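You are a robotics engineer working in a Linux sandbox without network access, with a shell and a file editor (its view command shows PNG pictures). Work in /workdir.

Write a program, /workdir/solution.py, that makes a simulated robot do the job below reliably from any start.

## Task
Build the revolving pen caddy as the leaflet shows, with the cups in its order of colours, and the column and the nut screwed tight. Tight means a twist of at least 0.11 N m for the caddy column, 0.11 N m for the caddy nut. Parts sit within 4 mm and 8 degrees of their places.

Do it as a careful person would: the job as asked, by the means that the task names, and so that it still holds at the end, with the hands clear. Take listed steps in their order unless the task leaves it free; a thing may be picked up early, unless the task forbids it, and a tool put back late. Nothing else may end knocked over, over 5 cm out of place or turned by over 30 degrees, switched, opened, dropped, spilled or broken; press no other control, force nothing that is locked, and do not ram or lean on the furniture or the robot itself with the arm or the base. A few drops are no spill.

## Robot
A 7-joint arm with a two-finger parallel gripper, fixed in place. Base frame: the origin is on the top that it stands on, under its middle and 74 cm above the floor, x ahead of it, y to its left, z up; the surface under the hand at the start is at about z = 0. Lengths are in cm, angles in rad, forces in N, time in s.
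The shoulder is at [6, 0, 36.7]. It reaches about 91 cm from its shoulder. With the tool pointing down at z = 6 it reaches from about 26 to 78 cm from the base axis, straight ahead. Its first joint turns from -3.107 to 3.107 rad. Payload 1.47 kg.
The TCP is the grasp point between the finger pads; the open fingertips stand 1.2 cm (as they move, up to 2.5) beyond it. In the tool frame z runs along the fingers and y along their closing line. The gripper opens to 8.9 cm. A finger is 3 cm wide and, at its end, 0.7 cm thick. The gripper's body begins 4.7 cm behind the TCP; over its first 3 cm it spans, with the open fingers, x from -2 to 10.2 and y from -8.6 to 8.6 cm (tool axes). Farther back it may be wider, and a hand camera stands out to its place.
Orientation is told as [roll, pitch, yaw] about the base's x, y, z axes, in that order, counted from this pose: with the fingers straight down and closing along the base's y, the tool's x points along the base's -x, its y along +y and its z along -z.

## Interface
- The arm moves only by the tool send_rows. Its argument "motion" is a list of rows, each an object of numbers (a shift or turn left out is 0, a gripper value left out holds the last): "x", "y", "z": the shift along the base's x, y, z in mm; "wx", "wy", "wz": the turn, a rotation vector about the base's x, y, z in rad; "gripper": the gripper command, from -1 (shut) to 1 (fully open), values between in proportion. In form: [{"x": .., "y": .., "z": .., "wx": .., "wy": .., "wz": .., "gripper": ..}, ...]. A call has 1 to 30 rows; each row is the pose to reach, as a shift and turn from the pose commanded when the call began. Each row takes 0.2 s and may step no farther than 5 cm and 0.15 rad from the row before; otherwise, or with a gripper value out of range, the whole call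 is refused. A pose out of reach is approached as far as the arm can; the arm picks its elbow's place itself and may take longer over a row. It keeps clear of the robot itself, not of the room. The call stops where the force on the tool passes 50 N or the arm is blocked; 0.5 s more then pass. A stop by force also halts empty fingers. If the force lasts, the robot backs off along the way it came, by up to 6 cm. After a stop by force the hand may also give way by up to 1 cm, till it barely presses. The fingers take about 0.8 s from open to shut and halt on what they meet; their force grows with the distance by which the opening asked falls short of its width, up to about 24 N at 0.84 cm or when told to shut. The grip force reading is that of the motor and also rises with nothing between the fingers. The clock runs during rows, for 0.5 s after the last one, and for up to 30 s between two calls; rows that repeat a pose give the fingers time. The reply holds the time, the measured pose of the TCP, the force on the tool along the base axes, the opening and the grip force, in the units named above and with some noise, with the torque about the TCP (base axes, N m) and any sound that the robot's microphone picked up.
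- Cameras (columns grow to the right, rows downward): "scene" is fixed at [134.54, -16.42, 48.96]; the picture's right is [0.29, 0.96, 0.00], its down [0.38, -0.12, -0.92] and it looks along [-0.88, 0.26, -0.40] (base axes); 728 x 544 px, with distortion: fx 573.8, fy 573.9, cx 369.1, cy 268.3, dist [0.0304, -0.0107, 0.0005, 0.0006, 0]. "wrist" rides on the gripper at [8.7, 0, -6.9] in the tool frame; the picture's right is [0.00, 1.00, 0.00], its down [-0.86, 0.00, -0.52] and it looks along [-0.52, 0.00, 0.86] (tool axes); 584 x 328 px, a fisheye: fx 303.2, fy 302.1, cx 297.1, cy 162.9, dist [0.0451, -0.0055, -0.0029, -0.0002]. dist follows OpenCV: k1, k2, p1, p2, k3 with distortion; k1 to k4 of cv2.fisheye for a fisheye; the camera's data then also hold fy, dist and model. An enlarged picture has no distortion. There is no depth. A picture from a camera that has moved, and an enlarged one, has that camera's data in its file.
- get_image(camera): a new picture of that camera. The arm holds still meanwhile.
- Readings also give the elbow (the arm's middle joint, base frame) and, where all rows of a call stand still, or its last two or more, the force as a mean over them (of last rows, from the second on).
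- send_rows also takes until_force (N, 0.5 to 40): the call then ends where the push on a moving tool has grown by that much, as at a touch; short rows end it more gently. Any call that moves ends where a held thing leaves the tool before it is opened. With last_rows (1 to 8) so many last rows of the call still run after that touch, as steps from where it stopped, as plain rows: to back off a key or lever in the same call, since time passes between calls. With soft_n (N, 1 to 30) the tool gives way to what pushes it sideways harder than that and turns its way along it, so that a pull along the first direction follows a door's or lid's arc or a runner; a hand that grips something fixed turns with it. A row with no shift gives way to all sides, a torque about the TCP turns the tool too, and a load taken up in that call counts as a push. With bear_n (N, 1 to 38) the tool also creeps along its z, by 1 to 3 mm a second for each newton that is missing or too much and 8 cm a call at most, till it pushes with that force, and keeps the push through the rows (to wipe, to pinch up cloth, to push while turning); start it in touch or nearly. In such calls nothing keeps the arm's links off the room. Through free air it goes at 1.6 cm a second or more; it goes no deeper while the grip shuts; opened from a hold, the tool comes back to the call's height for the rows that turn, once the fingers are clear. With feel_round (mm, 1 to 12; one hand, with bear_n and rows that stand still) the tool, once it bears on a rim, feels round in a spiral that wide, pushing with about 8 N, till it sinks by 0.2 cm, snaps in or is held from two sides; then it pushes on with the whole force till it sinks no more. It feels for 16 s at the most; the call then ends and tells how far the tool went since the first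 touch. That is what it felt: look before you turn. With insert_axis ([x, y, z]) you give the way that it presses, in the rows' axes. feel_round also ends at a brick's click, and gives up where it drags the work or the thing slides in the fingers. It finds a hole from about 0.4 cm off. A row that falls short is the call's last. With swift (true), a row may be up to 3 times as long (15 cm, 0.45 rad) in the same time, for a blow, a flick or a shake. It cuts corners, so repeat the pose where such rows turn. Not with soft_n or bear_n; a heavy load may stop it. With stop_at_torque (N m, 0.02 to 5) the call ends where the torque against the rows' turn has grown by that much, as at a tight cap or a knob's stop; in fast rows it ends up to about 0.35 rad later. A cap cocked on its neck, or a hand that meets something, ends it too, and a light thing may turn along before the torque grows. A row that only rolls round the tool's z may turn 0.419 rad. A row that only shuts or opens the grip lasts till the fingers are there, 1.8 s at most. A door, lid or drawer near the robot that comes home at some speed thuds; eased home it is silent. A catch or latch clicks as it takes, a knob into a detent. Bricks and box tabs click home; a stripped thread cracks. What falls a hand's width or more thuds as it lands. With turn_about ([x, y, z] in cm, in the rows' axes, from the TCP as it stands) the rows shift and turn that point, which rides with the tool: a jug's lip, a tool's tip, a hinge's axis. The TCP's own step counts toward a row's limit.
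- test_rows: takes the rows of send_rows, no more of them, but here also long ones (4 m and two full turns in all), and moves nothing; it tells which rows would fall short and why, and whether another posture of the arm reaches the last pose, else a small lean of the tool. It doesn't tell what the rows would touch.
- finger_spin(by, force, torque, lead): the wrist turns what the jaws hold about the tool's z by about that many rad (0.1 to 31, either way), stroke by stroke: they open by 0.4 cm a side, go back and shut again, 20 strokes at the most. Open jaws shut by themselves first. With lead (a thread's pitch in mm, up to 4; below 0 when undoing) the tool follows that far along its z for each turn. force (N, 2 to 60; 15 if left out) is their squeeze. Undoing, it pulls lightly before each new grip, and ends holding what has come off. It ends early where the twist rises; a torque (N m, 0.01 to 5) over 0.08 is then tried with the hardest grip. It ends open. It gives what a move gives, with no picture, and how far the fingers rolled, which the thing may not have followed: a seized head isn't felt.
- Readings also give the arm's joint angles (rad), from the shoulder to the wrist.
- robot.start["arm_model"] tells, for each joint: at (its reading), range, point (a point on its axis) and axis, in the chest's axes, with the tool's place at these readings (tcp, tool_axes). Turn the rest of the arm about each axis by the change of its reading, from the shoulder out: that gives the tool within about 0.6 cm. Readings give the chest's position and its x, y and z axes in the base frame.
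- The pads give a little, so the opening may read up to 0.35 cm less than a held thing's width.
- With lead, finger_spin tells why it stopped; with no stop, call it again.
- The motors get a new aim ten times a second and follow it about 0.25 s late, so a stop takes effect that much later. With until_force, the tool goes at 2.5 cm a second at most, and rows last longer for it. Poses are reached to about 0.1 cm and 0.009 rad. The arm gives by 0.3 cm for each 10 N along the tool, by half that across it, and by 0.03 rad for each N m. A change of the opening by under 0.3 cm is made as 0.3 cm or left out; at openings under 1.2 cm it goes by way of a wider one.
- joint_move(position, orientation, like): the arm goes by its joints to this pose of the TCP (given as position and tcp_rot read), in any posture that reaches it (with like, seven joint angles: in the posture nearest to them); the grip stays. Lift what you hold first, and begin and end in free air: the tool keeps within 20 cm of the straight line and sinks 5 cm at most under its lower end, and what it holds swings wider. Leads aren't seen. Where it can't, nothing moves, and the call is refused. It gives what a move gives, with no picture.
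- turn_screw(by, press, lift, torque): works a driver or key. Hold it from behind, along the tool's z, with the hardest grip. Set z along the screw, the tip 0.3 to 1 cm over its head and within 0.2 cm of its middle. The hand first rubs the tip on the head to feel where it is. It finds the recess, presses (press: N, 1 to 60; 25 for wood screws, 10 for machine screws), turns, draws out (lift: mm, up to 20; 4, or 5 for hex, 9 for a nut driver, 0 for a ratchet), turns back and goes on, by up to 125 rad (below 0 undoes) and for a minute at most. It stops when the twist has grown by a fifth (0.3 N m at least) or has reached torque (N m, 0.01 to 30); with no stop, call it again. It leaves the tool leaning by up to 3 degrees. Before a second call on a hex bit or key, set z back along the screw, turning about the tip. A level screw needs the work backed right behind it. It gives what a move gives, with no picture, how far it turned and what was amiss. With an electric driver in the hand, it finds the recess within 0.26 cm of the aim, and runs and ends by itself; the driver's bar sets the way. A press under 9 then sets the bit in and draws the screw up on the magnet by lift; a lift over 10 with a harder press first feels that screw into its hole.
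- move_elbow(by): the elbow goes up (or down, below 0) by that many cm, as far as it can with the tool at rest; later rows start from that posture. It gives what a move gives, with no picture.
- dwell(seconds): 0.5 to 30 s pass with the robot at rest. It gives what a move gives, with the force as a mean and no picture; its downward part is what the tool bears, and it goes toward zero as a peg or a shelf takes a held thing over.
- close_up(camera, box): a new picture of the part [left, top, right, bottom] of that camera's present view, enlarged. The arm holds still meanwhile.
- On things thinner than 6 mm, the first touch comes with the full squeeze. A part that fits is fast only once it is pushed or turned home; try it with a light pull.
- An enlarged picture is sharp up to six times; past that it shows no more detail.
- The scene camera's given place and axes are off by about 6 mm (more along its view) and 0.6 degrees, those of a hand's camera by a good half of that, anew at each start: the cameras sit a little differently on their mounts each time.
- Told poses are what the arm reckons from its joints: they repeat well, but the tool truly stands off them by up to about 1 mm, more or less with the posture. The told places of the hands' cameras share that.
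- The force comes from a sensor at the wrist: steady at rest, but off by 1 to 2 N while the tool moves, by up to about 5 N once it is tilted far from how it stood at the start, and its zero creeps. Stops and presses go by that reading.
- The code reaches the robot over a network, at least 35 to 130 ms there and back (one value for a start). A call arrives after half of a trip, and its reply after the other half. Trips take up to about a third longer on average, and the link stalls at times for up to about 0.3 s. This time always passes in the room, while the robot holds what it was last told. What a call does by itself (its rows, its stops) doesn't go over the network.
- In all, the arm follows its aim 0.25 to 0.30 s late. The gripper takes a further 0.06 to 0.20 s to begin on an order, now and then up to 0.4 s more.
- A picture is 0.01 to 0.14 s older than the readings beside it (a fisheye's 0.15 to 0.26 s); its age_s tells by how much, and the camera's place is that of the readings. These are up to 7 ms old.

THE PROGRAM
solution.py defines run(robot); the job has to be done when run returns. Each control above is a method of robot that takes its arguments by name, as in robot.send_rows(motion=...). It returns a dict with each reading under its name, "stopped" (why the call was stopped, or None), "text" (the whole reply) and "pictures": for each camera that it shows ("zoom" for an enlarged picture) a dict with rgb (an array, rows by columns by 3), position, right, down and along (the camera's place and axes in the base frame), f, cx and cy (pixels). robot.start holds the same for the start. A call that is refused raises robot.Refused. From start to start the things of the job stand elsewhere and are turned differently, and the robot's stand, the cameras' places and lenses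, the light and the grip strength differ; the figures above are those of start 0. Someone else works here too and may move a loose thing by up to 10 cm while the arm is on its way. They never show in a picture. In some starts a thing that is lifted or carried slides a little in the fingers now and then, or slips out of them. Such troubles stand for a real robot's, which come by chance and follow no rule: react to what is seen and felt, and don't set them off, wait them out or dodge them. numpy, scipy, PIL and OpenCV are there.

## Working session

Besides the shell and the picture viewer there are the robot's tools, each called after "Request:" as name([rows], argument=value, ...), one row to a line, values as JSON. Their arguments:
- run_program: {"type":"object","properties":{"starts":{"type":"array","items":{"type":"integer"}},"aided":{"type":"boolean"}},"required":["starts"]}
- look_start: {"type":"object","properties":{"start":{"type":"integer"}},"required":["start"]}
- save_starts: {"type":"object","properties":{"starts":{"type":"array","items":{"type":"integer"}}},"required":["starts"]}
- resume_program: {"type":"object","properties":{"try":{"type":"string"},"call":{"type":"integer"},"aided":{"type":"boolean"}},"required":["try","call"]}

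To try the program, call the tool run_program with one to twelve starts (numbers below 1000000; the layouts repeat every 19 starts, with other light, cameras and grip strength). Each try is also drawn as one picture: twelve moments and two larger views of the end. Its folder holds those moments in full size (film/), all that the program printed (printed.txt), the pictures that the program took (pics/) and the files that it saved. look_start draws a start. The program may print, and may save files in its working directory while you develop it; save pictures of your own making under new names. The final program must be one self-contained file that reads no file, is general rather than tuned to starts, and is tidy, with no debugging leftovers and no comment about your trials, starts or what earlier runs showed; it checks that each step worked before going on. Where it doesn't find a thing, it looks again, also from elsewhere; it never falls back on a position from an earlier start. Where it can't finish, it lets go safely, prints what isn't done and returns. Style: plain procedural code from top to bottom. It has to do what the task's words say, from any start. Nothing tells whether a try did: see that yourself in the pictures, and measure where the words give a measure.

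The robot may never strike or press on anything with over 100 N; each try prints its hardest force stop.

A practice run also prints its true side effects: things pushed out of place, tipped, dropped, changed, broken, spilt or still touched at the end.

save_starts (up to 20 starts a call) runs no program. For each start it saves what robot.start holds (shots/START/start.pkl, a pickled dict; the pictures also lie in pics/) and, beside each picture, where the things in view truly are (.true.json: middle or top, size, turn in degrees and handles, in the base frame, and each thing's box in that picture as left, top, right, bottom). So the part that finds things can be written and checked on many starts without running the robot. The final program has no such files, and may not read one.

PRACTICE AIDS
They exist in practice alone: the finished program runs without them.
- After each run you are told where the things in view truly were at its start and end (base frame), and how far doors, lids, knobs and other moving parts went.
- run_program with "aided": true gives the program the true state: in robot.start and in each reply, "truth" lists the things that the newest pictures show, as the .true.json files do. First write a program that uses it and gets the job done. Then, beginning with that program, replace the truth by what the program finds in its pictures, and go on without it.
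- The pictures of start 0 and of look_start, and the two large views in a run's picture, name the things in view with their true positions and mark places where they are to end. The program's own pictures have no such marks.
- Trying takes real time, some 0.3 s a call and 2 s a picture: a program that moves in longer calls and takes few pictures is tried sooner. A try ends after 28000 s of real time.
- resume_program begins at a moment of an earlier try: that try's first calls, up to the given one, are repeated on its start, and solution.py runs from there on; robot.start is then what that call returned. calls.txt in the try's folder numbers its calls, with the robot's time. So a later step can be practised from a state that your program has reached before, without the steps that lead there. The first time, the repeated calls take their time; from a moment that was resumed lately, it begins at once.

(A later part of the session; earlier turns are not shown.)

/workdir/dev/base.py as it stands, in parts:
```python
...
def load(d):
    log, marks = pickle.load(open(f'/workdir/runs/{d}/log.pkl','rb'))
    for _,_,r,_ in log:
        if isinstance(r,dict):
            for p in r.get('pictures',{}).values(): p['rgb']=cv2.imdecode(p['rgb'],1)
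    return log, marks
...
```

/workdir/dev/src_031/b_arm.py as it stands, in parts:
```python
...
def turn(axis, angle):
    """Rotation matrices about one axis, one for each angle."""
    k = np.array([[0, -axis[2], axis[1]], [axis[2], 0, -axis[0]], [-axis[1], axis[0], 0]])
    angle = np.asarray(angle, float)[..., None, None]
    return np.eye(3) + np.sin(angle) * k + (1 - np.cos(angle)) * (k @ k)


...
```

Request:
run_program(starts=[166,167,168,169,170,171,172,173,174,175,176])

```text
start 166: the program ran to its end; ended at 1057 s after 518 calls; force stops 0; side effects: none; picture: runs/031_start166/film.png
truly, at the start (base frame, cm): bearing ring middle [62.8, -52.2, 1.5], turned 140.0 degrees; large deck middle [41.7, -62.2, 2.5], turned 135.0 degrees; brass collar middle [52.1, -51.1, 1.4], turned -121.0 degrees; small deck middle [46.0, -43.8, 2.1], turned 135.0 degrees; red pen cup middle [29.4, -22.0, 4.9], turned -137.0 degrees; yellow pen cup middle [13.0, -31.2, 4.9], turned -121.0 degrees; green pen cup middle [33.0, -36.6, 4.9], turned -28.0 degrees; blue pen cup middle [0.4, -29.3, 4.9], turned 135.0 degrees; orange pen cup middle [22.5, -32.1, 4.9], turned 157.0 degrees; clip pot middle [40.0, -34.3, 2.4], turned 135.0 degrees; clip pot middle [37.0, -23.2, 1.9], turned 97.0 degrees; clip pot middle [19.5, -17.8, 2.4], turned -166.0 degrees; clip pot middle [8.1, -37.7, 2.4], turned 30.0 degrees; caddy column middle [18.7, -23.7, 6.8], turned 135.0 degrees; caddy nut middle [13.9, -22.8, 2.4], turned -132.0 degrees; caddy kit board middle [29.4, -41.4, 1.5], turned 135.0 degrees
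truly, at the end (base frame, cm): large deck middle [25.8, -44.9, 5.3], turned 21.0 degrees; brass collar middle [25.8, -44.9, 7.4], turned -141.0 degrees; small deck middle [25.8, -44.9, 16.7], turned 157.0 degrees; red pen cup middle [32.5, -44.5, 8.3], turned 129.0 degrees; yellow pen cup middle [27.5, -38.5, 8.3], turned -172.0 degrees; green pen cup middle [20.3, -41.3, 8.3], turned 31.0 degrees; blue pen cup middle [20.6, -49.0, 8.3], turned 161.0 degrees; orange pen cup middle [28.2, -51.1, 8.3], turned 146.0 degrees; clip pot middle [27.3, -41.6, 17.6], turned 124.0 degrees; clip pot middle [22.3, -43.5, 17.6], turned 35.0 degrees; clip pot middle [29.2, -46.4, 17.6], turned -107.0 degrees; clip pot middle [24.3, -48.3, 17.6], turned -29.0 degrees; caddy column middle [25.8, -44.9, 13.5], turned 139.0 degrees; caddy nut middle [25.8, -44.9, 19.8], turned 107.0 degrees
The caddy is built.

start 167: the program ran to its end; ended at 939 s after 443 calls; force stops 0; side effects: none; picture: runs/031_start167/film.png
truly, at the start (base frame, cm): bearing ring middle [76.5, 9.2, 1.5], turned 46.0 degrees; large deck middle [73.5, -4.5, 2.5], turned 180.0 degrees; brass collar middle [80.0, 19.2, 1.0], turned -95.0 degrees; small deck middle [63.3, 15.5, 2.1], turned 2.0 degrees; red pen cup middle [21.0, -2.0, 4.9], turned -180.0 degrees; yellow pen cup middle [30.0, -10.5, 4.9], turned 180.0 degrees; green pen cup middle [30.0, 15.3, 4.9], turned -89.0 degrees; blue pen cup middle [21.0, -10.5, 4.9], turned 180.0 degrees; orange pen cup middle [31.6, 0.5, 4.9], turned -26.0 degrees; clip pot middle [40.2, 9.7, 2.4], turned 37.0 degrees; clip pot middle [45.9, 9.4, 2.4], turned -95.0 degrees; clip pot middle [54.4, 8.4, 2.4], turned 180.0 degrees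; clip pot middle [39.8, 3.7, 2.4], turned 14.0 degrees; caddy column middle [30.0, 6.5, 6.8], turned 180.0 degrees; caddy nut middle [21.0, 4.5, 2.4], turned 125.0 degrees
truly, at the end (base frame, cm): large deck middle [50.0, -3.5, 5.3], turned -129.0 degrees; brass collar middle [50.0, -3.5, 7.4], turned 92.0 degrees; small deck middle [49.9, -3.5, 16.7], turned -54.0 degrees; red pen cup middle [44.5, -7.2, 8.3], turned 113.0 degrees; yellow pen cup middle [51.7, -10.0, 8.3], turned 124.0 degrees; green pen cup middle [56.7, -3.9, 8.3], turned -147.0 degrees; blue pen cup middle [52.4, 2.7, 8.3], turned -137.0 degrees; orange pen cup middle [44.8, 0.6, 8.3], turned -27.0 degrees; clip pot middle [53.0, -1.3, 17.6], turned -61.0 degrees; clip pot middle [47.8, -0.5, 17.6], turned -45.0 degrees; clip pot middle [52.2, -6.5, 17.6], turned -118.0 degrees; clip pot middle [47.0, -5.7, 17.6], turned -89.0 degrees; caddy column middle [50.0, -3.5, 13.5], turned 161.0 degrees; caddy nut middle [50.0, -3.5, 19.8], turned 179.0 degrees
The caddy is built.

start 168: the program ran to its end; ended at 1082 s after 533 calls; force stops 0; side effects: none; picture: runs/031_start168/film.png
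truly, at the start (base frame, cm): bearing ring middle [52.0, -15.3, 1.5], turned 12.0 degrees; large deck middle [35.0, -21.5, 2.5], turned -92.0 degrees; brass collar middle [52.2, -22.0, 1.4], turned 135.0 degrees; small deck middle [46.5, -3.5, 2.1], turned 90.0 degrees; red pen cup middle [42.1, 39.3, 4.9], turned 59.0 degrees; yellow pen cup middle [48.9, 19.7, 4.9], turned -77.0 degrees; green pen cup middle [47.5, 28.9, 4.9], turned -59.0 degrees; blue pen cup middle [24.5, 39.0, 4.9], turned 90.0 degrees; orange pen cup middle [42.3, 12.2, 4.9], turned -169.0 degrees; clip pot middle [35.6, 31.8, 2.4], turned 106.0 degrees; clip pot middle [33.1, 22.5, 2.4], turned 73.0 degrees; clip pot middle [50.9, 12.7, 2.4], turned 39.0 degrees; clip pot middle [54.8, 5.3, 1.9], turned 171.0 degrees; caddy column middle [41.5, 30.0, 6.8], turned 90.0 degrees; caddy nut middle [42.5, 18.8, 2.4], turned 146.0 degrees; caddy foot middle [31.5, 10.0, 5.0], turned 90.0 degrees
truly, at the end (base frame, cm): large deck middle [31.6, 10.0, 5.3], turned -35.0 degrees; brass collar middle [31.6, 10.0, 7.4], turned -178.0 degrees; small deck middle [31.6, 10.0, 16.7], turned 66.0 degrees; red pen cup middle [25.2, 12.0, 8.3], turned 19.0 degrees; yellow pen cup middle [27.8, 4.6, 8.3], turned 171.0 degrees; green pen cup middle [35.6, 4.7, 8.3], turned -118.0 degrees; blue pen cup middle [37.8, 12.3, 8.3], turned 52.0 degrees; orange pen cup middle [31.4, 16.7, 8.3], turned -158.0 degrees; clip pot middle [30.0, 6.7, 17.6], turned 154.0 degrees; clip pot middle [28.2, 11.5, 17.6], turned -4.0 degrees; clip pot middle [35.0, 8.5, 17.6], turned -1.0 degrees; clip pot middle [33.1, 13.4, 17.6], turned 109.0 degrees; caddy column middle [31.5, 10.0, 13.5], turned 74.0 degrees; caddy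 nut middle [31.5, 10.0, 19.8], turned 19.0 degrees
Trying again: the fingers missed the orange cup
Trying again: the red cup does not sit in its place
The caddy is built.

start 169: the program ran to its end; ended at 1050 s after 516 calls; force stops 0; side effects: none; picture: runs/031_start169/film.png
truly, at the start (base frame, cm): bearing ring middle [75.4, 18.9, 1.2], turned 5.0 degrees; large deck middle [73.5, -4.5, 2.5], turned 180.0 degrees; brass collar middle [76.0, 10.7, 1.4], turned 38.0 degrees; small deck middle [61.5, 14.8, 2.1], turned -48.0 degrees; red pen cup middle [18.4, 0.9, 4.9], turned 63.0 degrees; yellow pen cup middle [38.8, -3.3, 4.9], turned -29.0 degrees; green pen cup middle [27.4, 15.2, 4.9], turned 172.0 degrees; blue pen cup middle [21.0, -10.5, 4.9], turned 180.0 degrees; orange pen cup middle [25.6, -4.1, 4.9], turned -180.0 degrees; clip pot middle [34.0, 17.7, 2.4], turned 79.0 degrees; clip pot middle [45.8, 14.0, 2.4], turned 180.0 degrees; clip pot middle [40.6, 17.6, 2.4], turned 48.0 degrees; clip pot middle [40.0, 6.8, 2.4], turned 22.0 degrees; caddy column middle [30.0, 6.5, 6.8], turned 180.0 degrees; caddy nut middle [20.3, 12.9, 2.4], turned -60.0 degrees; caddy foot middle [50.0, -3.5, 5.0], turned 180.0 degrees
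truly, at the end (base frame, cm): large deck middle [50.0, -3.5, 5.3], turned -127.0 degrees; brass collar middle [50.0, -3.5, 7.4], turned 26.0 degrees; small deck middle [49.9, -3.5, 16.7], turned -49.0 degrees; red pen cup middle [44.6, -7.3, 8.3], turned 103.0 degrees; yellow pen cup middle [51.9, -9.8, 8.3], turned -101.0 degrees; green pen cup middle [56.6, -3.6, 8.3], turned 110.0 degrees; blue pen cup middle [52.2, 2.8, 8.3], turned -139.0 degrees; orange pen cup middle [44.7, 0.6, 8.3], turned -43.0 degrees; clip pot middle [52.8, -1.0, 17.6], turned -32.0 degrees; clip pot middle [52.4, -6.3, 17.6], turned 163.0 degrees; clip pot middle [47.2, -5.9, 17.6], turned 94.0 degrees; clip pot middle [47.6, -0.7, 17.6], turned 50.0 degrees; caddy column middle [50.0, -3.5, 13.5], turned 164.0 degrees; caddy nut middle [50.0, -3.5, 19.8], turned 164.0 degrees
The caddy is built.

start 170: the program ran to its end; ended at 1182 s after 574 calls; force stops 0; side effects: none; picture: runs/031_start170/film.png
truly, at the start (base frame, cm): bearing ring middle [46.9, -15.7, 1.5], turned -24.0 degrees; large deck middle [25.5, -13.5, 2.5], turned 90.0 degrees; brass collar middle [46.4, -24.6, 1.1], turned 122.0 degrees; small deck middle [41.5, -3.5, 2.1], turned 90.0 degrees; red pen cup middle [49.9, 50.5, 2.4], turned 5.0 degrees; yellow pen cup middle [37.3, 7.2, 4.9], turned -141.0 degrees; green pen cup middle [27.0, 34.6, 4.9], turned -82.0 degrees; blue pen cup middle [19.5, 39.0, 4.9], turned 90.0 degrees; orange pen cup middle [29.3, 26.9, 4.9], turned 40.0 degrees; clip pot middle [46.0, 21.5, 2.4], turned -25.0 degrees; clip pot middle [21.3, 24.2, 2.4], turned 14.0 degrees; clip pot middle [38.5, 15.2, 2.4], turned -57.0 degrees; clip pot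 middle [38.1, 36.7, 2.4], turned -102.0 degrees; caddy column middle [36.5, 30.0, 6.8], turned 90.0 degrees; caddy nut middle [28.2, 44.6, 1.7], turned 90.0 degrees; caddy kit board middle [31.5, 10.0, 1.5], turned 90.0 degrees
truly, at the end (base frame, cm): large deck middle [26.5, 10.0, 5.3], turned 120.0 degrees; brass collar middle [26.5, 10.0, 7.4], turned -120.0 degrees; small deck middle [26.5, 10.0, 16.7], turned 66.0 degrees; red pen cup middle [19.9, 10.7, 8.3], turned 48.0 degrees; yellow pen cup middle [23.9, 4.0, 8.3], turned 82.0 degrees; green pen cup middle [31.4, 5.6, 8.3], turned -163.0 degrees; blue pen cup middle [32.2, 13.3, 8.3], turned 98.0 degrees; orange pen cup middle [25.1, 16.4, 8.3], turned 2.0 degrees; clip pot middle [29.9, 8.5, 17.6], turned -120.0 degrees; clip pot middle [27.9, 13.4, 17.6], turned -70.0 degrees; clip pot middle [23.1, 11.6, 17.6], turned -90.0 degrees; clip pot middle [24.9, 6.7, 17.6], turned -46.0 degrees; caddy column middle [26.5, 10.0, 13.5], turned 79.0 degrees; caddy nut middle [26.5, 10.0, 19.8], turned -98.0 degrees
Trying again: the move was stopped: the held thing left the tool; the commanded pose is now the measured one
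Trying again: the fingers missed the blue cup
The caddy is built.

start 171: the program ran to its end; ended at 1115 s after 565 calls; force stops 0; side effects: none; picture: runs/031_start171/film.png
truly, at the start (base frame, cm): bearing ring middle [49.8, 1.1, 1.5], turned 2.0 degrees; large deck middle [26.5, 14.5, 2.5], turned 0.0 degrees; brass collar middle [25.8, 0.1, 1.4], turned -91.0 degrees; small deck middle [36.5, -1.5, 2.1], turned 0.0 degrees; red pen cup middle [70.6, 17.0, 4.9], turned -125.0 degrees; yellow pen cup middle [52.9, -5.8, 4.9], turned -32.0 degrees; green pen cup middle [82.7, -3.7, 4.9], turned 72.0 degrees; blue pen cup middle [79.0, 20.5, 4.9], turned 0.0 degrees; orange pen cup middle [79.8, 4.4, 4.9], turned -138.0 degrees; clip pot middle [62.5, 14.3, 2.4], turned 128.0 degrees; clip pot middle [40.5, 10.0, 2.4], turned -87.0 degrees; clip pot middle [64.2, -9.6, 1.9], turned 150.0 degrees; clip pot middle [65.3, 2.5, 2.4], turned 139.0 degrees; caddy column middle [70.0, 3.5, 6.8], turned 0.0 degrees; caddy nut middle [57.7, 3.5, 2.4], turned -131.0 degrees; caddy foot middle [50.0, 13.5, 5.0], turned 0.0 degrees
truly, at the end (base frame, cm): large deck middle [49.9, 13.5, 5.3], turned 37.0 degrees; brass collar middle [49.9, 13.5, 7.4], turned -156.0 degrees; small deck middle [50.0, 13.5, 16.7], turned 64.0 degrees; red pen cup middle [43.6, 15.4, 8.3], turned 178.0 degrees; yellow pen cup middle [46.1, 8.1, 8.3], turned 37.0 degrees; green pen cup middle [53.9, 8.1, 8.3], turned 169.0 degrees; blue pen cup middle [56.1, 15.6, 8.3], turned -127.0 degrees; orange pen cup middle [49.9, 20.1, 8.3], turned 136.0 degrees; clip pot middle [53.3, 11.9, 17.6], turned 138.0 degrees; clip pot middle [48.4, 10.2, 17.6],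 turned -153.0 degrees; clip pot middle [46.7, 15.1, 17.6], turned -152.0 degrees; clip pot middle [51.6, 16.9, 17.6], turned -156.0 degrees; caddy column middle [50.0, 13.5, 13.5], turned -79.0 degrees; caddy nut middle [50.0, 13.5, 19.8], turned -39.0 degrees
Trying again: the fingers missed the pot
Trying again: the nut did not get tight
The caddy is built.

start 172: the program ran to its end; ended at 1192 s after 586 calls; force stops 0; side effects: none; picture: runs/031_start172/film.png
truly, at the start (base frame, cm): bearing ring middle [52.1, -14.4, 1.5], turned -99.0 degrees; large deck middle [30.5, -13.5, 2.5], turned 90.0 degrees; brass collar middle [52.5, -22.8, 1.4], turned 37.0 degrees; small deck middle [46.5, -3.5, 2.1], turned 90.0 degrees; red pen cup middle [33.0, 39.0, 4.9], turned 90.0 degrees; yellow pen cup middle [40.4, 23.9, 4.9], turned -89.0 degrees; green pen cup middle [43.9, 50.0, 2.4], turned -2.0 degrees; blue pen cup middle [24.5, 39.0, 4.9], turned 90.0 degrees; orange pen cup middle [34.7, 31.9, 4.9], turned 147.0 degrees; clip pot middle [51.4, 33.9, 2.4], turned -98.0 degrees; clip pot middle [45.4, 5.5, 2.4], turned 8.0 degrees; clip pot middle [31.8, 46.2, 1.5], turned -109.0 degrees; clip pot middle [25.8, 19.7, 2.4], turned 111.0 degrees; caddy column middle [41.5, 30.0, 6.8], turned 90.0 degrees; caddy nut middle [26.8, 26.6, 2.4], turned 159.0 degrees; caddy foot middle [31.5, 10.0, 5.0], turned 90.0 degrees
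truly, at the end (base frame, cm): large deck middle [31.5, 10.1, 5.3], turned 109.0 degrees; brass collar middle [31.5, 10.0, 7.4], turned 79.0 degrees; small deck middle [31.4, 10.0, 16.7], turned 153.0 degrees; red pen cup middle [25.2, 12.0, 8.3], turned 35.0 degrees; yellow pen cup middle [27.7, 4.7, 8.3], turned 19.0 degrees; green pen cup middle [35.5, 4.7, 8.3], turned 107.0 degrees; blue pen cup middle [37.8, 12.2, 8.3], turned 71.0 degrees; orange pen cup middle [31.4, 16.7, 8.3], turned 142.0 degrees; clip pot middle [34.7, 8.3, 17.6], turned 163.0 degrees; clip pot middle [33.1, 13.3, 17.6], turned 68.0 degrees; clip pot middle [29.8, 6.8, 17.6], turned -113.0 degrees; clip pot middle [28.1, 11.8, 17.6], turned -174.0 degrees; caddy column middle [31.5, 10.0, 13.5], turned 73.0 degrees; caddy nut middle [31.5, 10.0, 19.8], turned 140.0 degrees
Trying again: the move was stopped: the held thing left the tool; the commanded pose is now the measured one
The caddy is built.

start 173: the program ran to its end; ended at 1035 s after 482 calls; force stops 0; side effects: none; picture: runs/031_start173/film.png
truly, at the start (base frame, cm): bearing ring middle [38.7, -14.5, 1.5], turned 98.0 degrees; large deck middle [25.5, -13.5, 2.5], turned 90.0 degrees; brass collar middle [48.8, -23.9, 1.0], turned -86.0 degrees; small deck middle [41.5, -3.5, 2.1], turned 90.0 degrees; red pen cup middle [43.9, 39.3, 4.9], turned -63.0 degrees; yellow pen cup middle [17.3, 31.4, 4.9], turned 16.0 degrees; green pen cup middle [27.8, 39.3, 4.9], turned 169.0 degrees; blue pen cup middle [19.5, 39.0, 4.9], turned 90.0 degrees; orange pen cup middle [26.8, 30.9, 4.9], turned -173.0 degrees; clip pot middle [38.7, 23.7, 2.4], turned -121.0 degrees; clip pot middle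 [49.4, 21.7, 1.9], turned -95.0 degrees; clip pot middle [29.9, 22.2, 2.4], turned 108.0 degrees; clip pot middle [42.8, 32.6, 2.4], turned 150.0 degrees; caddy column middle [36.5, 30.0, 6.8], turned 90.0 degrees; caddy nut middle [21.9, 23.9, 2.4], turned 124.0 degrees; caddy kit board middle [31.5, 10.0, 1.5], turned 90.0 degrees
truly, at the end (base frame, cm): large deck middle [26.6, 10.0, 5.3], turned 119.0 degrees; brass collar middle [26.6, 10.0, 7.4], turned 94.0 degrees; small deck middle [26.6, 10.0, 16.7], turned 150.0 degrees; red pen cup middle [20.0, 10.7, 8.3], turned -82.0 degrees; yellow pen cup middle [23.8, 4.0, 8.3], turned 48.0 degrees; green pen cup middle [31.5, 5.5, 8.3], turned 96.0 degrees; blue pen cup middle [32.3, 13.3, 8.3], turned 67.0 degrees; orange pen cup middle [25.3, 16.5, 8.3], turned -175.0 degrees; clip pot middle [29.8, 8.3, 17.6], turned 147.0 degrees; clip pot middle [23.4, 11.8, 17.6], turned -128.0 degrees; clip pot middle [24.7, 6.7, 17.6], turned 111.0 degrees; clip pot middle [28.4, 13.3, 17.6], turned 161.0 degrees; caddy column middle [26.5, 10.0, 13.5], turned 68.0 degrees; caddy nut middle [26.5, 10.0, 19.8], turned -157.0 degrees
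The caddy is built.

start 174: the program ran to its end; ended at 1200 s after 620 calls; force stops 0; side effects: none; picture: runs/031_start174/film.png
truly, at the start (base frame, cm): bearing ring middle [33.2, -0.2, 1.5], turned -105.0 degrees; large deck middle [35.4, -13.5, 2.5], turned 90.0 degrees; brass collar middle [55.6, -12.5, 1.4], turned 139.0 degrees; small deck middle [51.4, -3.5, 2.1], turned 90.0 degrees; red pen cup middle [39.9, 22.1, 4.9], turned 13.0 degrees; yellow pen cup middle [52.5, 6.5, 4.9], turned 102.0 degrees; green pen cup middle [46.4, 50.3, 2.4], turned 173.0 degrees; blue pen cup middle [29.4, 39.0, 4.9], turned 90.0 degrees; orange pen cup middle [48.7, 13.9, 4.9], turned 34.0 degrees; clip pot middle [46.2, 22.3, 2.4], turned 0.0 degrees; clip pot middle [56.8, 16.4, 2.4], turned -87.0 degrees; clip pot middle [38.4, 34.6, 2.4], turned 50.0 degrees; clip pot middle [39.1, 0.5, 2.4], turned -91.0 degrees; caddy column middle [46.4, 30.0, 6.8], turned 90.0 degrees; caddy nut middle [33.0, 25.3, 2.4], turned 65.0 degrees; caddy foot middle [36.4, 10.0, 5.0], turned 90.0 degrees
truly, at the end (base frame, cm): large deck middle [36.5, 10.0, 5.3], turned 109.0 degrees; brass collar middle [36.5, 10.0, 7.4], turned 167.0 degrees; small deck middle [36.5, 10.0, 16.7], turned 149.0 degrees; red pen cup middle [30.2, 11.9, 8.3], turned 73.0 degrees; yellow pen cup middle [32.7, 4.6, 8.3], turned 24.0 degrees; green pen cup middle [40.4, 4.7, 8.3], turned 110.0 degrees; blue pen cup middle [42.7, 12.1, 8.3], turned -19.0 degrees; orange pen cup middle [36.4, 16.7, 8.3], turned 25.0 degrees; clip pot middle [38.4, 13.2, 17.6], turned -4.0 degrees; clip pot middle [34.5, 6.9, 17.6], turned -159.0 degrees; clip pot middle [39.7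, 8.1, 17.6], turned -68.0 degrees; clip pot middle [33.4, 11.9, 17.6], turned 15.0 degrees; caddy column middle [36.5, 10.0, 13.5], turned 179.0 degrees; caddy nut middle [36.5, 10.0, 19.8], turned -34.0 degrees
Trying again: the fingers missed the orange cup
The caddy is built.

start 175: the program ran to its end; ended at 991 s after 474 calls; force stops 0; side effects: none; picture: runs/031_start175/film.png
truly, at the start (base frame, cm): bearing ring middle [45.5, -16.8, 1.5], turned 126.0 degrees; large deck middle [25.5, -13.5, 2.5], turned 90.0 degrees; brass collar middle [44.2, -24.5, 1.2], turned 107.0 degrees; small deck middle [41.5, -3.5, 2.1], turned 90.0 degrees; red pen cup middle [23.3, 20.9, 4.9], turned 72.0 degrees; yellow pen cup middle [44.2, 21.4, 4.9], turned 98.0 degrees; green pen cup middle [46.4, 43.3, 4.9], turned 93.0 degrees; blue pen cup middle [19.5, 39.0, 4.9], turned 90.0 degrees; orange pen cup middle [28.6, 38.3, 4.9], turned 140.0 degrees; clip pot middle [38.1, 20.3, 2.4], turned -6.0 degrees; clip pot middle [38.5, 13.2, 2.4], turned 155.0 degrees; clip pot middle [38.5, 40.7, 2.4], turned 152.0 degrees; clip pot middle [40.9, 28.2, 2.4], turned 179.0 degrees; caddy column middle [36.5, 30.0, 6.8], turned 90.0 degrees; caddy nut middle [38.0, 34.3, 2.4], turned -161.0 degrees; caddy kit board middle [31.5, 10.0, 1.5], turned 90.0 degrees
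truly, at the end (base frame, cm): large deck middle [26.5, 10.0, 5.3], turned 119.0 degrees; brass collar middle [26.5, 10.0, 7.4], turned -15.0 degrees; small deck middle [26.5, 10.0, 16.7], turned 156.0 degrees; red pen cup middle [20.0, 10.8, 8.3], turned 18.0 degrees; yellow pen cup middle [23.7, 4.1, 8.3], turned -10.0 degrees; green pen cup middle [31.3, 5.5, 8.3], turned 120.0 degrees; blue pen cup middle [32.3, 13.2, 8.3], turned 49.0 degrees; orange pen cup middle [25.3, 16.6, 8.3], turned 136.0 degrees; clip pot middle [25.0, 6.6, 17.6], turned -128.0 degrees; clip pot middle [23.1, 11.5, 17.6], turned 132.0 degrees; clip pot middle [28.0, 13.5, 17.6], turned 138.0 degrees; clip pot middle [29.9, 8.6, 17.6], turned 168.0 degrees; caddy column middle [26.5, 10.0, 13.5], turned 71.0 degrees; caddy nut middle [26.5, 10.0, 19.8], turned -125.0 degrees
The caddy is built.

start 176: the program ran to its end; ended at 1065 s after 558 calls; force stops 0; side effects: none; picture: runs/031_start176/film.png
truly, at the start (base frame, cm): bearing ring middle [51.6, 24.7, 1.2], turned 40.0 degrees; large deck middle [34.6, 8.5, 2.5], turned 135.0 degrees; brass collar middle [23.5, 16.3, 1.4], turned 7.0 degrees; small deck middle [38.9, 26.9, 2.1], turned 135.0 degrees; red pen cup middle [16.9, 43.1, 4.9], turned 66.0 degrees; yellow pen cup middle [6.5, 43.8, 4.9], turned 14.0 degrees; green pen cup middle [1.3, 50.6, 4.9], turned 2.0 degrees; blue pen cup middle [-6.7, 41.4, 4.9], turned 135.0 degrees; orange pen cup middle [8.7, 31.2, 4.9], turned -64.0 degrees; clip pot middle [13.9, 60.3, 2.4], turned -41.0 degrees; clip pot middle [34.2, 43.0, 1.9], turned 69.0 degrees; clip pot middle [33.1, 34.1, 2.4], turned 35.0 degrees; clip pot middle [24.7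, 38.3, 2.4], turned 134.0 degrees; caddy column middle [11.6, 47.0, 6.8], turned 135.0 degrees; caddy nut middle [16.3, 52.8, 2.4], turned -161.0 degrees; caddy foot middle [18.7, 25.8, 5.0], turned 135.0 degrees
truly, at the end (base frame, cm): large deck middle [21.7, 28.8, 5.3], turned 149.0 degrees; brass collar middle [21.7, 28.8, 7.4], turned 26.0 degrees; small deck middle [21.7, 28.8, 16.7], turned -152.0 degrees; red pen cup middle [17.3, 33.8, 8.3], turned 12.0 degrees; yellow pen cup middle [15.7, 26.2, 8.3], turned 57.0 degrees; green pen cup middle [22.3, 22.2, 8.3], turned -112.0 degrees; blue pen cup middle [28.2, 27.3, 8.3], turned 56.0 degrees; orange pen cup middle [25.1, 34.5, 8.3], turned -87.0 degrees; clip pot middle [25.0, 30.6, 17.6], turned -149.0 degrees; clip pot middle [18.5, 27.2, 17.6], turned 159.0 degrees; clip pot middle [19.9, 32.1, 17.6], turned 131.0 degrees; clip pot middle [23.5, 25.6, 17.6], turned 39.0 degrees; caddy column middle [21.7, 28.8, 13.5], turned 124.0 degrees; caddy nut middle [21.7, 28.8, 19.8], turned -97.0 degrees
Trying again: the fingers missed the green cup
The caddy is built.
```

```bash
cd /workdir; for s in $(seq 166 176); do echo "== $s"; grep -E "finger_spin" runs/031_start$s/calls.txt | cut -c1-230; done; cat dev/pics.py | head -20
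```

```text
== 166
157 322.2 s finger_spin
158 355.8 s finger_spin
403 815.5 s finger_spin
404 877.5 s finger_spin
405 901.0 s finger_spin
== 167
128 264.1 s finger_spin
129 308.9 s finger_spin
324 677.0 s finger_spin
325 738.8 s finger_spin
326 763.3 s finger_spin
== 168
190 377.9 s finger_spin
191 411.4 s finger_spin
420 813.9 s finger_spin
421 877.0 s finger_spin
422 924.3 s finger_spin
== 169
152 320.7 s finger_spin
153 354.6 s finger_spin
400 808.9 s finger_spin
401 870.2 s finger_spin
402 894.7 s finger_spin
== 170
194 383.1 s finger_spin
195 417.4 s finger_spin
461 920.3 s finger_spin
462 981.4 s finger_spin
463 1013.8 s finger_spin
== 171
207 380.1 s finger_spin
208 424.5 s finger_spin
380 692.5 s finger_spin
449 859.2 s finger_spin
450 919.1 s finger_spin
451 963.8 s finger_spin
== 172
160 301.8 s finger_spin
161 335.5 s finger_spin
474 930.3 s finger_spin
475 993.3 s finger_spin
476 1042.2 s finger_spin
== 173
140 298.4 s finger_spin
141 333.3 s finger_spin
370 768.3 s finger_spin
371 829.3 s finger_spin
372 875.7 s finger_spin
== 174
196 358.1 s finger_spin
197 402.6 s finger_spin
510 961.0 s finger_spin
511 1021.9 s finger_spin
512 1056.0 s finger_spin
== 175
165 343.8 s finger_spin
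166 378.3 s finger_spin
362 739.0 s finger_spin
363 799.9 s finger_spin
364 832.7 s finger_spin
== 176
172 329.4 s finger_spin
173 362.5 s finger_spin
445 825.1 s finger_spin
446 887.5 s finger_spin
447 911.5 s finger_spin
# pics.py run call call ... : montage of a pure run's pictures by call number
import sys,glob,os,cv2,numpy as np
d=glob.glob('/workdir/runs/'+sys.argv[1].replace('_','_start'))[0]
calls=[int(l.split()[0]) for l in open(d+'/calls.txt') if l.split()[-1] in('get_image','close_up')]
files=sorted((f for f in glob.glob(d+'/pics/*.png') if not os.path.basename(f).startswith('000')),key=lambda f:int(os.path.basename(f).split('_')[0]))
P=dict(zip(calls,files)); ims=[]
for k in map(int,sys.argv[2:]):
    k=max(j for j in P if j<=k); im=np.clip(cv2.imread(P[k])*1.35,0,255).astype(np.uint8)
    im=cv2.resize(im,(440,440*im.shape[0]//im.shape[1])); im=np.pad(im,((0,max(0,440-len(im))),(0,0),(0,0)))[:440]
    ims.append(cv2.putText(im.copy(),str(k),(5,20),0,.7,(0,255,255),2))
while len(ims)%3: ims.append(ims[0]*0)
cv2.imwrite('/workdir/dev/a.png',np.vstack([np.hstack(ims[i:i+3]) for i in range(0,len(ims),3)]))
```

```bash
cd /workdir && sed -n '360,392p;440,458p' runs/031_start171/calls.txt | tr '\n' ';'; echo; python dev/pics.py 031_171 368 372 376 379 392 398 404 445 457; sed -n '432,452p' runs/025_start132/calls.txt | tr '\n' ';'; grep -n finger_spin runs/025_start132/calls.txt
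```

```text
360 648.7 s dwell;361 648.8 s close_up;362 650.4 s send_rows;363 651.7 s joint_move;364 652.8 s dwell;365 652.8 s close_up;366 654.0 s send_rows;367 658.0 s send_rows;368 659.0 s dwell;369 659.1 s close_up;370 660.9 s send_rows;371 661.9 s dwell;372 663.7 s send_rows;373 665.1 s joint_move;374 668.2 s send_rows;375 669.4 s dwell;376 669.4 s close_up;377 670.4 s send_rows;378 672.2 s send_rows;379 674.2 s send_rows;380 692.5 s finger_spin;381 693.7 s send_rows;382 695.1 s send_rows;383 696.1 s send_rows;384 697.4 s send_rows;385 699.2 s joint_move;386 700.3 s dwell;387 700.4 s get_image;388 702.1 s joint_move;389 703.1 s dwell;390 703.2 s get_image;391 704.5 s joint_move;392 705.5 s dwell;440 785.1 s dwell;441 786.9 s send_rows;442 788.2 s joint_move;443 791.4 s send_rows;444 792.4 s dwell;445 792.5 s close_up;446 793.7 s send_rows;447 795.5 s send_rows;448 797.4 s send_rows;449 859.2 s finger_spin;450 919.1 s finger_spin;451 963.8 s finger_spin;452 964.7 s send_rows;453 966.1 s send_rows;454 967.1 s send_rows;455 968.1 s dwell;456 968.2 s close_up;457 969.7 s send_rows;458 972.0 s joint_move;
432 835.7 s close_up;433 836.9 s send_rows;434 841.1 s send_rows;435 842.2 s dwell;436 842.3 s close_up;437 843.6 s send_rows;438 844.6 s dwell;439 846.5 s send_rows;440 848.6 s joint_move;441 851.9 s send_rows;442 853.0 s dwell;443 853.0 s close_up;444 854.1 s send_rows;445 856.0 s send_rows;446 858.0 s send_rows;447 878.7 s finger_spin;448 880.2 s send_rows;449 881.6 s send_rows;450 882.7 s send_rows;451 884.1 s send_rows;452 886.8 s joint_move;175:175 370.6 s finger_spin
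176:176 413.3 s finger_spin
447:447 878.7 s finger_spin
```

View /workdir/dev/a.png

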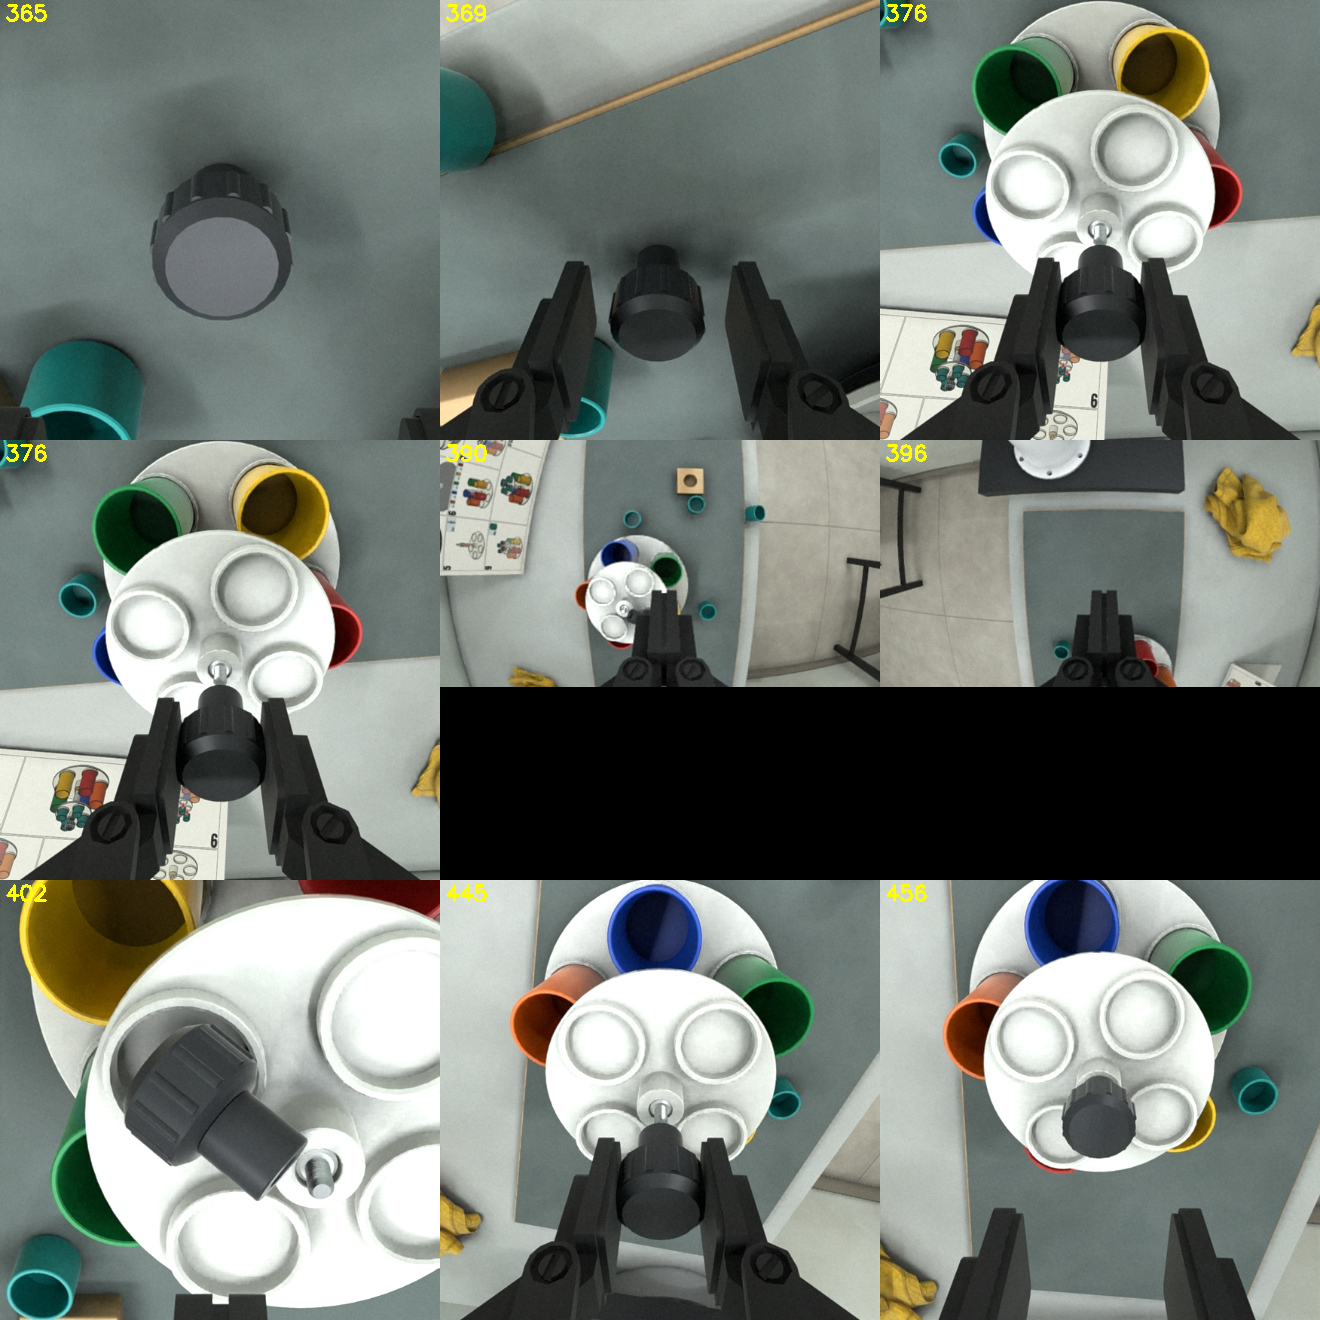

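```bash
cd /workdir && for d in runs/026* runs/027*; do echo == $d; cut -c1-900 $d/printed.txt | head -30; tail -4 $d/calls.txt; done; ls dev/*.py | tr '\n' ' '; grep -h -E "lower nut|screw_down" runs/0{23,24,29,30}_*/events.txt | cut -c6-80 | grep -A1 "lower nut" | grep -v "^--" | paste - - | awk '{print $3,$6,$7}' | sort | awk '{printf "%s ",$1}'
```

```text
== runs/026_start132
clock: 859.1 | position: [26.41, 10.1, 22.53] | tcp_rot: [-0.002, -0.011, -0.319] | contact_force: [3.3, -2.8, -0.1] | wrist_torque: [-0.01, 0.06, 0.01] | grip_width: 2.96 | finger_force: 27.9 | joint angles: [0.489, -0.798, -0.024, 2.993, -0.033, 0.939, -2.332] | elbow: [-9.2, -8.21, 60.9] | joints allow a turn about the tool's z of: [3.142, -1.745] | chest position: [0.01, -0.02, 36.69] | chest axes: [[1.0, 0.0, 0.0], [0.0, 1.0, 0.0], [0.0, 0.0, 1.0]] | stopped in row 8: the force on the tool changed by as much as was asked; the commanded pose now lies on the row's line, as far along as the tool got
{'name': 'caddy column', 'centre': [26.5, 10.0, 13.5], 'size': [2.2, 2.2, 10.9], 'yaw': 73.0, 'tilt': 0, 'foot_top_z': [8.0, 19.0]}
{'name': 'caddy nut', 'centre': [26.5, 10.1, 20.4], 'size': [3.0, 3.0, 3.7], 'yaw': 6.0, 'tilt': 0, 'foot_top_z': [18.5, 22.3]}
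[{'name': 'caddy column', 'centre': [26.5, 10.0, 13.5], 'size': [2.2, 2.2, 10.9], 'yaw': 73.0, 'tilt': 0, 'foot_top_z': [8.0, 19.0]}, {'name': 'caddy nut', 'centre': [26.5, 10.1, 20.4], 'size': [3.0, 3.0, 3.7], 'yaw': 6.0, 'tilt': 0, 'foot_top_z': [18.5, 22.3]}]
clock: 923.7 | position: [26.48, 10.07, 22.26] | tcp_rot: [0.007, 0.005, -3.117] | contact_force: [-0.1, 0.2, -0.1] | mean force: [0.1, 0.06, -0.12] | wrist_torque: [-0.01, -0.01, -0.01] | grip_width: 4.35 | finger_force: 0.1 | joint angles: [0.197, -0.81, 0.311, 2.988, 0.265, 0.953, 0.236] | elbow: [-11.71, -1.9, 60.48] | chest position: [0.01, -0.02, 36.69] | chest axes: [[1.0, 0.0, 0.0], [0.0, 1.0, 0.0], [0.0, 0.0, 1.0]] | fingers rolled: 18.5 | strokes: 7
{'name': 'caddy column', 'centre': [26.5, 10.0, 13.5], 'size': [2.2, 2.2, 10.9], 'yaw': 73.0, 'tilt': 0, 'foot_top_z': [8.0, 19.0]}
{'name': 'caddy nut', 'centre': [26.5, 10.0, 20.1], 'size': [3.0, 3.0, 3.7], 'yaw': 20.0, 'tilt': 0, 'foot_top_z': [18.2, 21.9]}
stopped: None
[{'name': 'caddy column', 'centre': [26.5, 10.0, 13.5], 'size': [2.2, 2.2, 10.9], 'yaw': 73.0, 'tilt': 0, 'foot_top_z': [8.0, 19.0]}, {'name': 'caddy nut', 'centre': [26.5, 10.0, 20.1], 'size': [3.0, 3.0, 3.7], 'yaw': 20.0, 'tilt': 0, 'foot_top_z': [18.2, 21.9]}]
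446 859.1 s send_rows
447 859.2 s get_image
448 923.7 s finger_spin
449 923.8 s get_image
== runs/027_start132
clock: 922.2 | position: [26.47, 10.06, 22.19] | tcp_rot: [0.0, -0.012, -3.124] | contact_force: [0.0, 0.1, -0.3] | mean force: [-0.01, 0.01, -0.29] | wrist_torque: [0.0, 0.0, -0.01] | grip_width: 4.39 | finger_force: 0.0 | joint angles: [0.194, -0.791, 0.3, 2.979, 0.265, 0.958, 0.232] | elbow: [-11.29, -1.81, 60.91] | chest position: [0.01, -0.02, 36.69] | chest axes: [[1.0, 0.0, 0.0], [0.0, 1.0, 0.0], [0.0, 0.0, 1.0]] | fingers rolled: 18.5 | strokes: 7
[{'name': 'caddy column', 'centre': [26.5, 10.0, 13.5], 'size': [2.2, 2.2, 10.9], 'yaw': 73.0, 'tilt': 0, 'foot_top_z': [8.0, 19.0]}, {'name': 'caddy nut', 'centre': [26.5, 10.0, 20.1], 'size': [3.0, 3.0, 3.7], 'yaw': 21.0, 'tilt': 0, 'foot_top_z': [18.2, 21.9]}]
clock: 923.6 | position: [26.47, 10.06, 22.19] | tcp_rot: [0.0, -0.012, -3.124] | contact_force: [-0.1, 0.0, -0.4] | mean force: [-0.08, 0.1, -0.33] | wrist_torque: [0.01, -0.01, -0.01] | grip_width: 3.81 | finger_force: 0.0 | joint angles: [0.194, -0.791, 0.3, 2.979, 0.265, 0.958, 0.232] | elbow: [-11.29, -1.81, 60.91] | joints allow a turn about the tool's z of: [2.094, -4.363] | chest position: [0.01, -0.02, 36.69] | chest axes: [[1.0, 0.0, 0.0], [0.0, 1.0, 0.0], [0.0, 0.0, 1.0]]
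[{'name': 'caddy column', 'centre': [26.5, 10.0, 13.5], 'size': [2.2, 2.2, 10.9], 'yaw': 73.0, 'tilt': 0, 'foot_top_z': [8.0, 19.0]}, {'name': 'caddy nut', 'centre': [26.5, 10.0, 20.1], 'size': [3.0, 3.0, 3.7], 'yaw': 21.0, 'tilt': 0, 'foot_top_z': [18.2, 21.9]}]
clock: 925.1 | position: [26.41, 10.05, 25.26] | tcp_rot: [-0.002, -0.011, -3.124] | contact_force: [0.1, 0.1, -0.3] | wrist_torque: [-0.01, 0.02, -0.02] | grip_width: 3.81 | finger_force: 0.1 | joint angles: [0.185, -0.862, 0.276, 2.92, 0.241, 1.086, 0.234] | elbow: [-12.89, -2.1, 59.59] | joints allow a turn about the tool's z of: [1.571, -4.538] | chest position: [0.01, -0.02, 36.69] | chest axes: [[1.0, 0.0, 0.0], [0.0, 1.0, 0.0], [0.0, 0.0, 1.0]]
[{'name': 'caddy column', 'centre': [26.5, 10.0, 13.5], 'size': [2.2, 2.2, 10.9], 'yaw': 73.0, 'tilt': 0, 'foot_top_z': [8.0, 19.0]}, {'name': 'caddy nut', 'centre': [26.5, 10.0, 20.1], 'size': [3.0, 3.0, 3.7], 'yaw': 21.0, 'tilt': 0, 'foot_top_z': [18.2, 21.9]}]
449 923.6 s send_rows
450 923.7 s get_image
451 925.1 s send_rows
452 925.2 s get_image
dev/base.py dev/col0.py dev/drops.py dev/drops2.py dev/drops3.py dev/e1.py dev/e2.py dev/e3.py dev/e4.py dev/e5.py dev/e6.py dev/e7.py dev/kin0.py dev/leaf.py dev/lib0.py dev/mkmap.py dev/mkmap2.py dev/mont.py dev/pics.py dev/probe.py dev/pure.py dev/resume.py dev/show.py dev/simplan.py dev/slid.py dev/solution_016.py dev/solution_017.py dev/solution_024.py dev/solution_025.py dev/solution_031.py dev/spins.py dev/spins2.py dev/spins3.py dev/stat.py dev/sub.py dev/t1.py dev/t10.py dev/t11.py dev/t12.py dev/t13.py dev/t14.py dev/t15.py dev/t16.py dev/t17.py dev/t18.py dev/t19.py dev/t2.py dev/t20.py dev/t21.py dev/t22.py dev/t23.py dev/t24.py dev/t25.py dev/t26.py dev/t27.py dev/t28.py dev/t29.py dev/t3.py dev/t30.py dev/t31.py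 dev/t32.py dev/t33.py dev/t34.py dev/t35.py dev/t36.py dev/t37.py dev/t38.py dev/t39.py dev/t4.py dev/t40.py dev/t41.py dev/t42.py dev/t5.py dev/t50.py dev/t51.py dev/t52.py dev/t53.py dev/t54.py dev/t55.py dev/t56.py dev/t57.py dev/t6.py dev/t7.py dev/t8.py dev/t9.py dev/t_first.py dev/t_held.py dev/t_held2.py dev/t_held3.py dev/t_survey.py dev/tail.py dev/u1.py dev/u2.py dev/u3.py dev/u4.py dev/u5.py dev/v1.py dev/v2.py -0.01 -0.01 -0.02 -0.03 -0.03 -0.03 -0.04 -0.04 -0.05 -0.06 -0.06 -0.07 -0.07 -0.08 -0.09 -0.09 -0.09 -0.10 -0.10 -0.10 -0.10 -0.11 -0.11 -0.12 -0.12 -0.13 -0.13 -0.14 -0.14 -0.14 -0.16 -0.17 -0.17 -0.17 -0.17 -0.17 -0.18 -0.19 -0.20 -0.20 -0.22 -0.25 -0.27 0.00 0.01 0.02 0.02 0.03 0.03 0.04 0.04 0.06 0.06 0.08 0.08 0.09 0.11 0.12 0.14 0.15 0.25 0.31 0.50 0.50 0.55 0.56 0.57 0.57 0.57 0.59 0.59 0.59 0.59 0.60 0.60 0.61 0.62 0.63 0.63 0.64 0.64 0.77 0.77 0.80 0.82 0.84 0.91 1.05 1.08 1.11 1.15 1.19 
```

```bash
cd /workdir && cat dev/resume.py | head -30; cat > /tmp/fs.py <<'EOF'
import pickle,glob,re,numpy as np
out=[]
for d in sorted(glob.glob('/workdir/runs/0[23][03489]_*')):
    try: L=pickle.load(open(d+'/log2.pkl','rb'))[0]
    except Exception: continue
    for k,(n,kw,r,_) in enumerate(L):
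        if n=='finger_spin' and L[k-1][0]!='finger_spin' and isinstance(r,dict):
            b=L[k-1][2]
            if b['position'][2]<21: continue
            m=re.search(r'allow a turn[^\[]*(\[.*?\])',b['text'])
            out.append((d[-12:],np.round(b['contact_force'],0),round(b['joint angles'][6],1),m and m.group(1),round(r['clock']-b['clock']),r.get('fingers rolled'),r.get('strokes'),np.round(np.array(r['position'])-b['position'],2)))
for o in out[-26:]: print(*o)
print(len(out))
EOF
python /tmp/fs.py
```

```text
# ---- development only: goes on from a recorded state
def run(robot):
    import pickle
    log, snap, grid = pickle.load(open('/workdir/runs/014_start76/log2.pkl', 'rb'))
    now = robot.start
    robot.start = dict(log[0][2], **{k: now[k] for k in ('position', 'joint angles', 'tcp_rot', 'grip_width', 'contact_force')})
    begin(robot)
    S.update(snap[max(k for k in snap if k <= 488)]); S['clutter'] = np.float64(grid); note(now)
    S['parts'] = [dict(p, moves=0) for p in S['parts']]
    for _ in range(4):
        if 11 not in S['done']:
            try:
                advance(11)
            except Trouble as t:
                print(t); put_down(); look_again()
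028_start143 [-1.  0.  1.] 0.5 [2.443, -3.491] 63 17.802 7 [-0.01 -0.03 -0.09]
028_start144 [-1.  3. -1.] 2.3 [1.047, -6.283] 60 16.406 6 [ 0.04 -0.07 -0.33]
028_start145 [ 0. -2.  1.] -1.9 [3.316, -2.094] 64 18.675 7 [ 0.05 -0.01 -0.39]
028_start146 [-1. -0.  1.] -0.1 [3.142, -4.014] 66 18.5 7 [-0.3  -0.24 -0.17]
029_start147 [ 0. -0.  0.] -2.5 [6.283, -0.524] 65 20.001 7 [ 0.09  0.04 -0.22]
029_start148 [-0. -0.  0.] -2.4 [5.411, -0.524] 63 20.001 7 [-0.14  0.13 -0.35]
029_start149 [ 0. -1.  1.] -0.7 [3.316, -3.316] 67 18.675 7 [-0.08 -0.11 -0.28]
029_start150 [ 0. -0.  0.] -2.4 [5.411, -0.698] 65 20.001 7 [-0.07  0.04 -0.21]
029_start151 [ 0. -1.  0.] -2.3 [3.142, -1.745] 64 18.5 7 [-0.01  0.03 -0.18]
029_start152 [-1.  0.  1.] 1.8 [1.222, -4.887] 61 16.581 6 [-0.09  0.14 -0.2 ]
029_start153 [-1.  0.  0.] -0.4 [3.316, -3.491] 66 18.675 7 [ 0.1   0.09 -0.29]
029_start154 [0. 0. 0.] -0.4 [3.142, -3.665] 64 18.5 7 [-0.18 -0.08 -0.16]
029_start155 [0. 0. 0.] 2.4 [1.047, -6.283] 63 16.406 6 [ 0.04 -0.09 -0.26]
029_start156 [-0. -1. -0.] -0.2 [3.142, -3.84] 62 18.5 7 [ 0.01 -0.06 -0.34]
029_start157 [ 4.  0. -0.] -2.4 [5.76, -1.571] 65 20.001 7 [-0.05  0.02 -0.28]
030_start149 [ 1. -0. -1.] -0.5 [3.316, -3.491] 66 18.675 7 [ 0.02  0.02 -0.39]
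030_start152 [-2. -0.  1.] 1.6 [1.396, -4.712] 62 16.755 6 [-0.01  0.04 -0.24]
030_start154 [-1. -0.  0.] -0.5 [3.142, -3.491] 64 18.5 7 [ 0.    0.07 -0.28]
030_start158 [-1. -0.  1.] -0.2 [3.142, -2.793] 64 18.5 7 [ 0.03  0.05 -0.33]
030_start159 [-1.  0.  0.] 2.4 [1.047, -6.283] 59 16.406 6 [-0.1  -0.12 -0.26]
030_start160 [-1.  2. -1.] 1.5 [1.92, -5.411] 66 17.279 7 [ 0.07 -0.05 -0.22]
030_start161 [ 0. -2. -0.] -2.4 [5.585, -0.698] 65 20.001 7 [ 0.03  0.06 -0.21]
030_start162 [-0. -2.  1.] -2.4 [5.411, -0.524] 64 20.001 7 [-0.16  0.02 -0.13]
030_start163 [0. 1. 1.] 2.4 [0.698, -6.283] 61 16.057 6 [ 0.02  0.04 -0.21]
030_start164 [-1.  0.  0.] -0.1 [3.316, -3.84] 65 18.675 7 [ 0.14  0.1  -0.31]
030_start165 [-1.  1.  0.] 2.3 [1.047, -6.283] 59 16.406 6 [-0.07 -0.07 -0.31]
54
```

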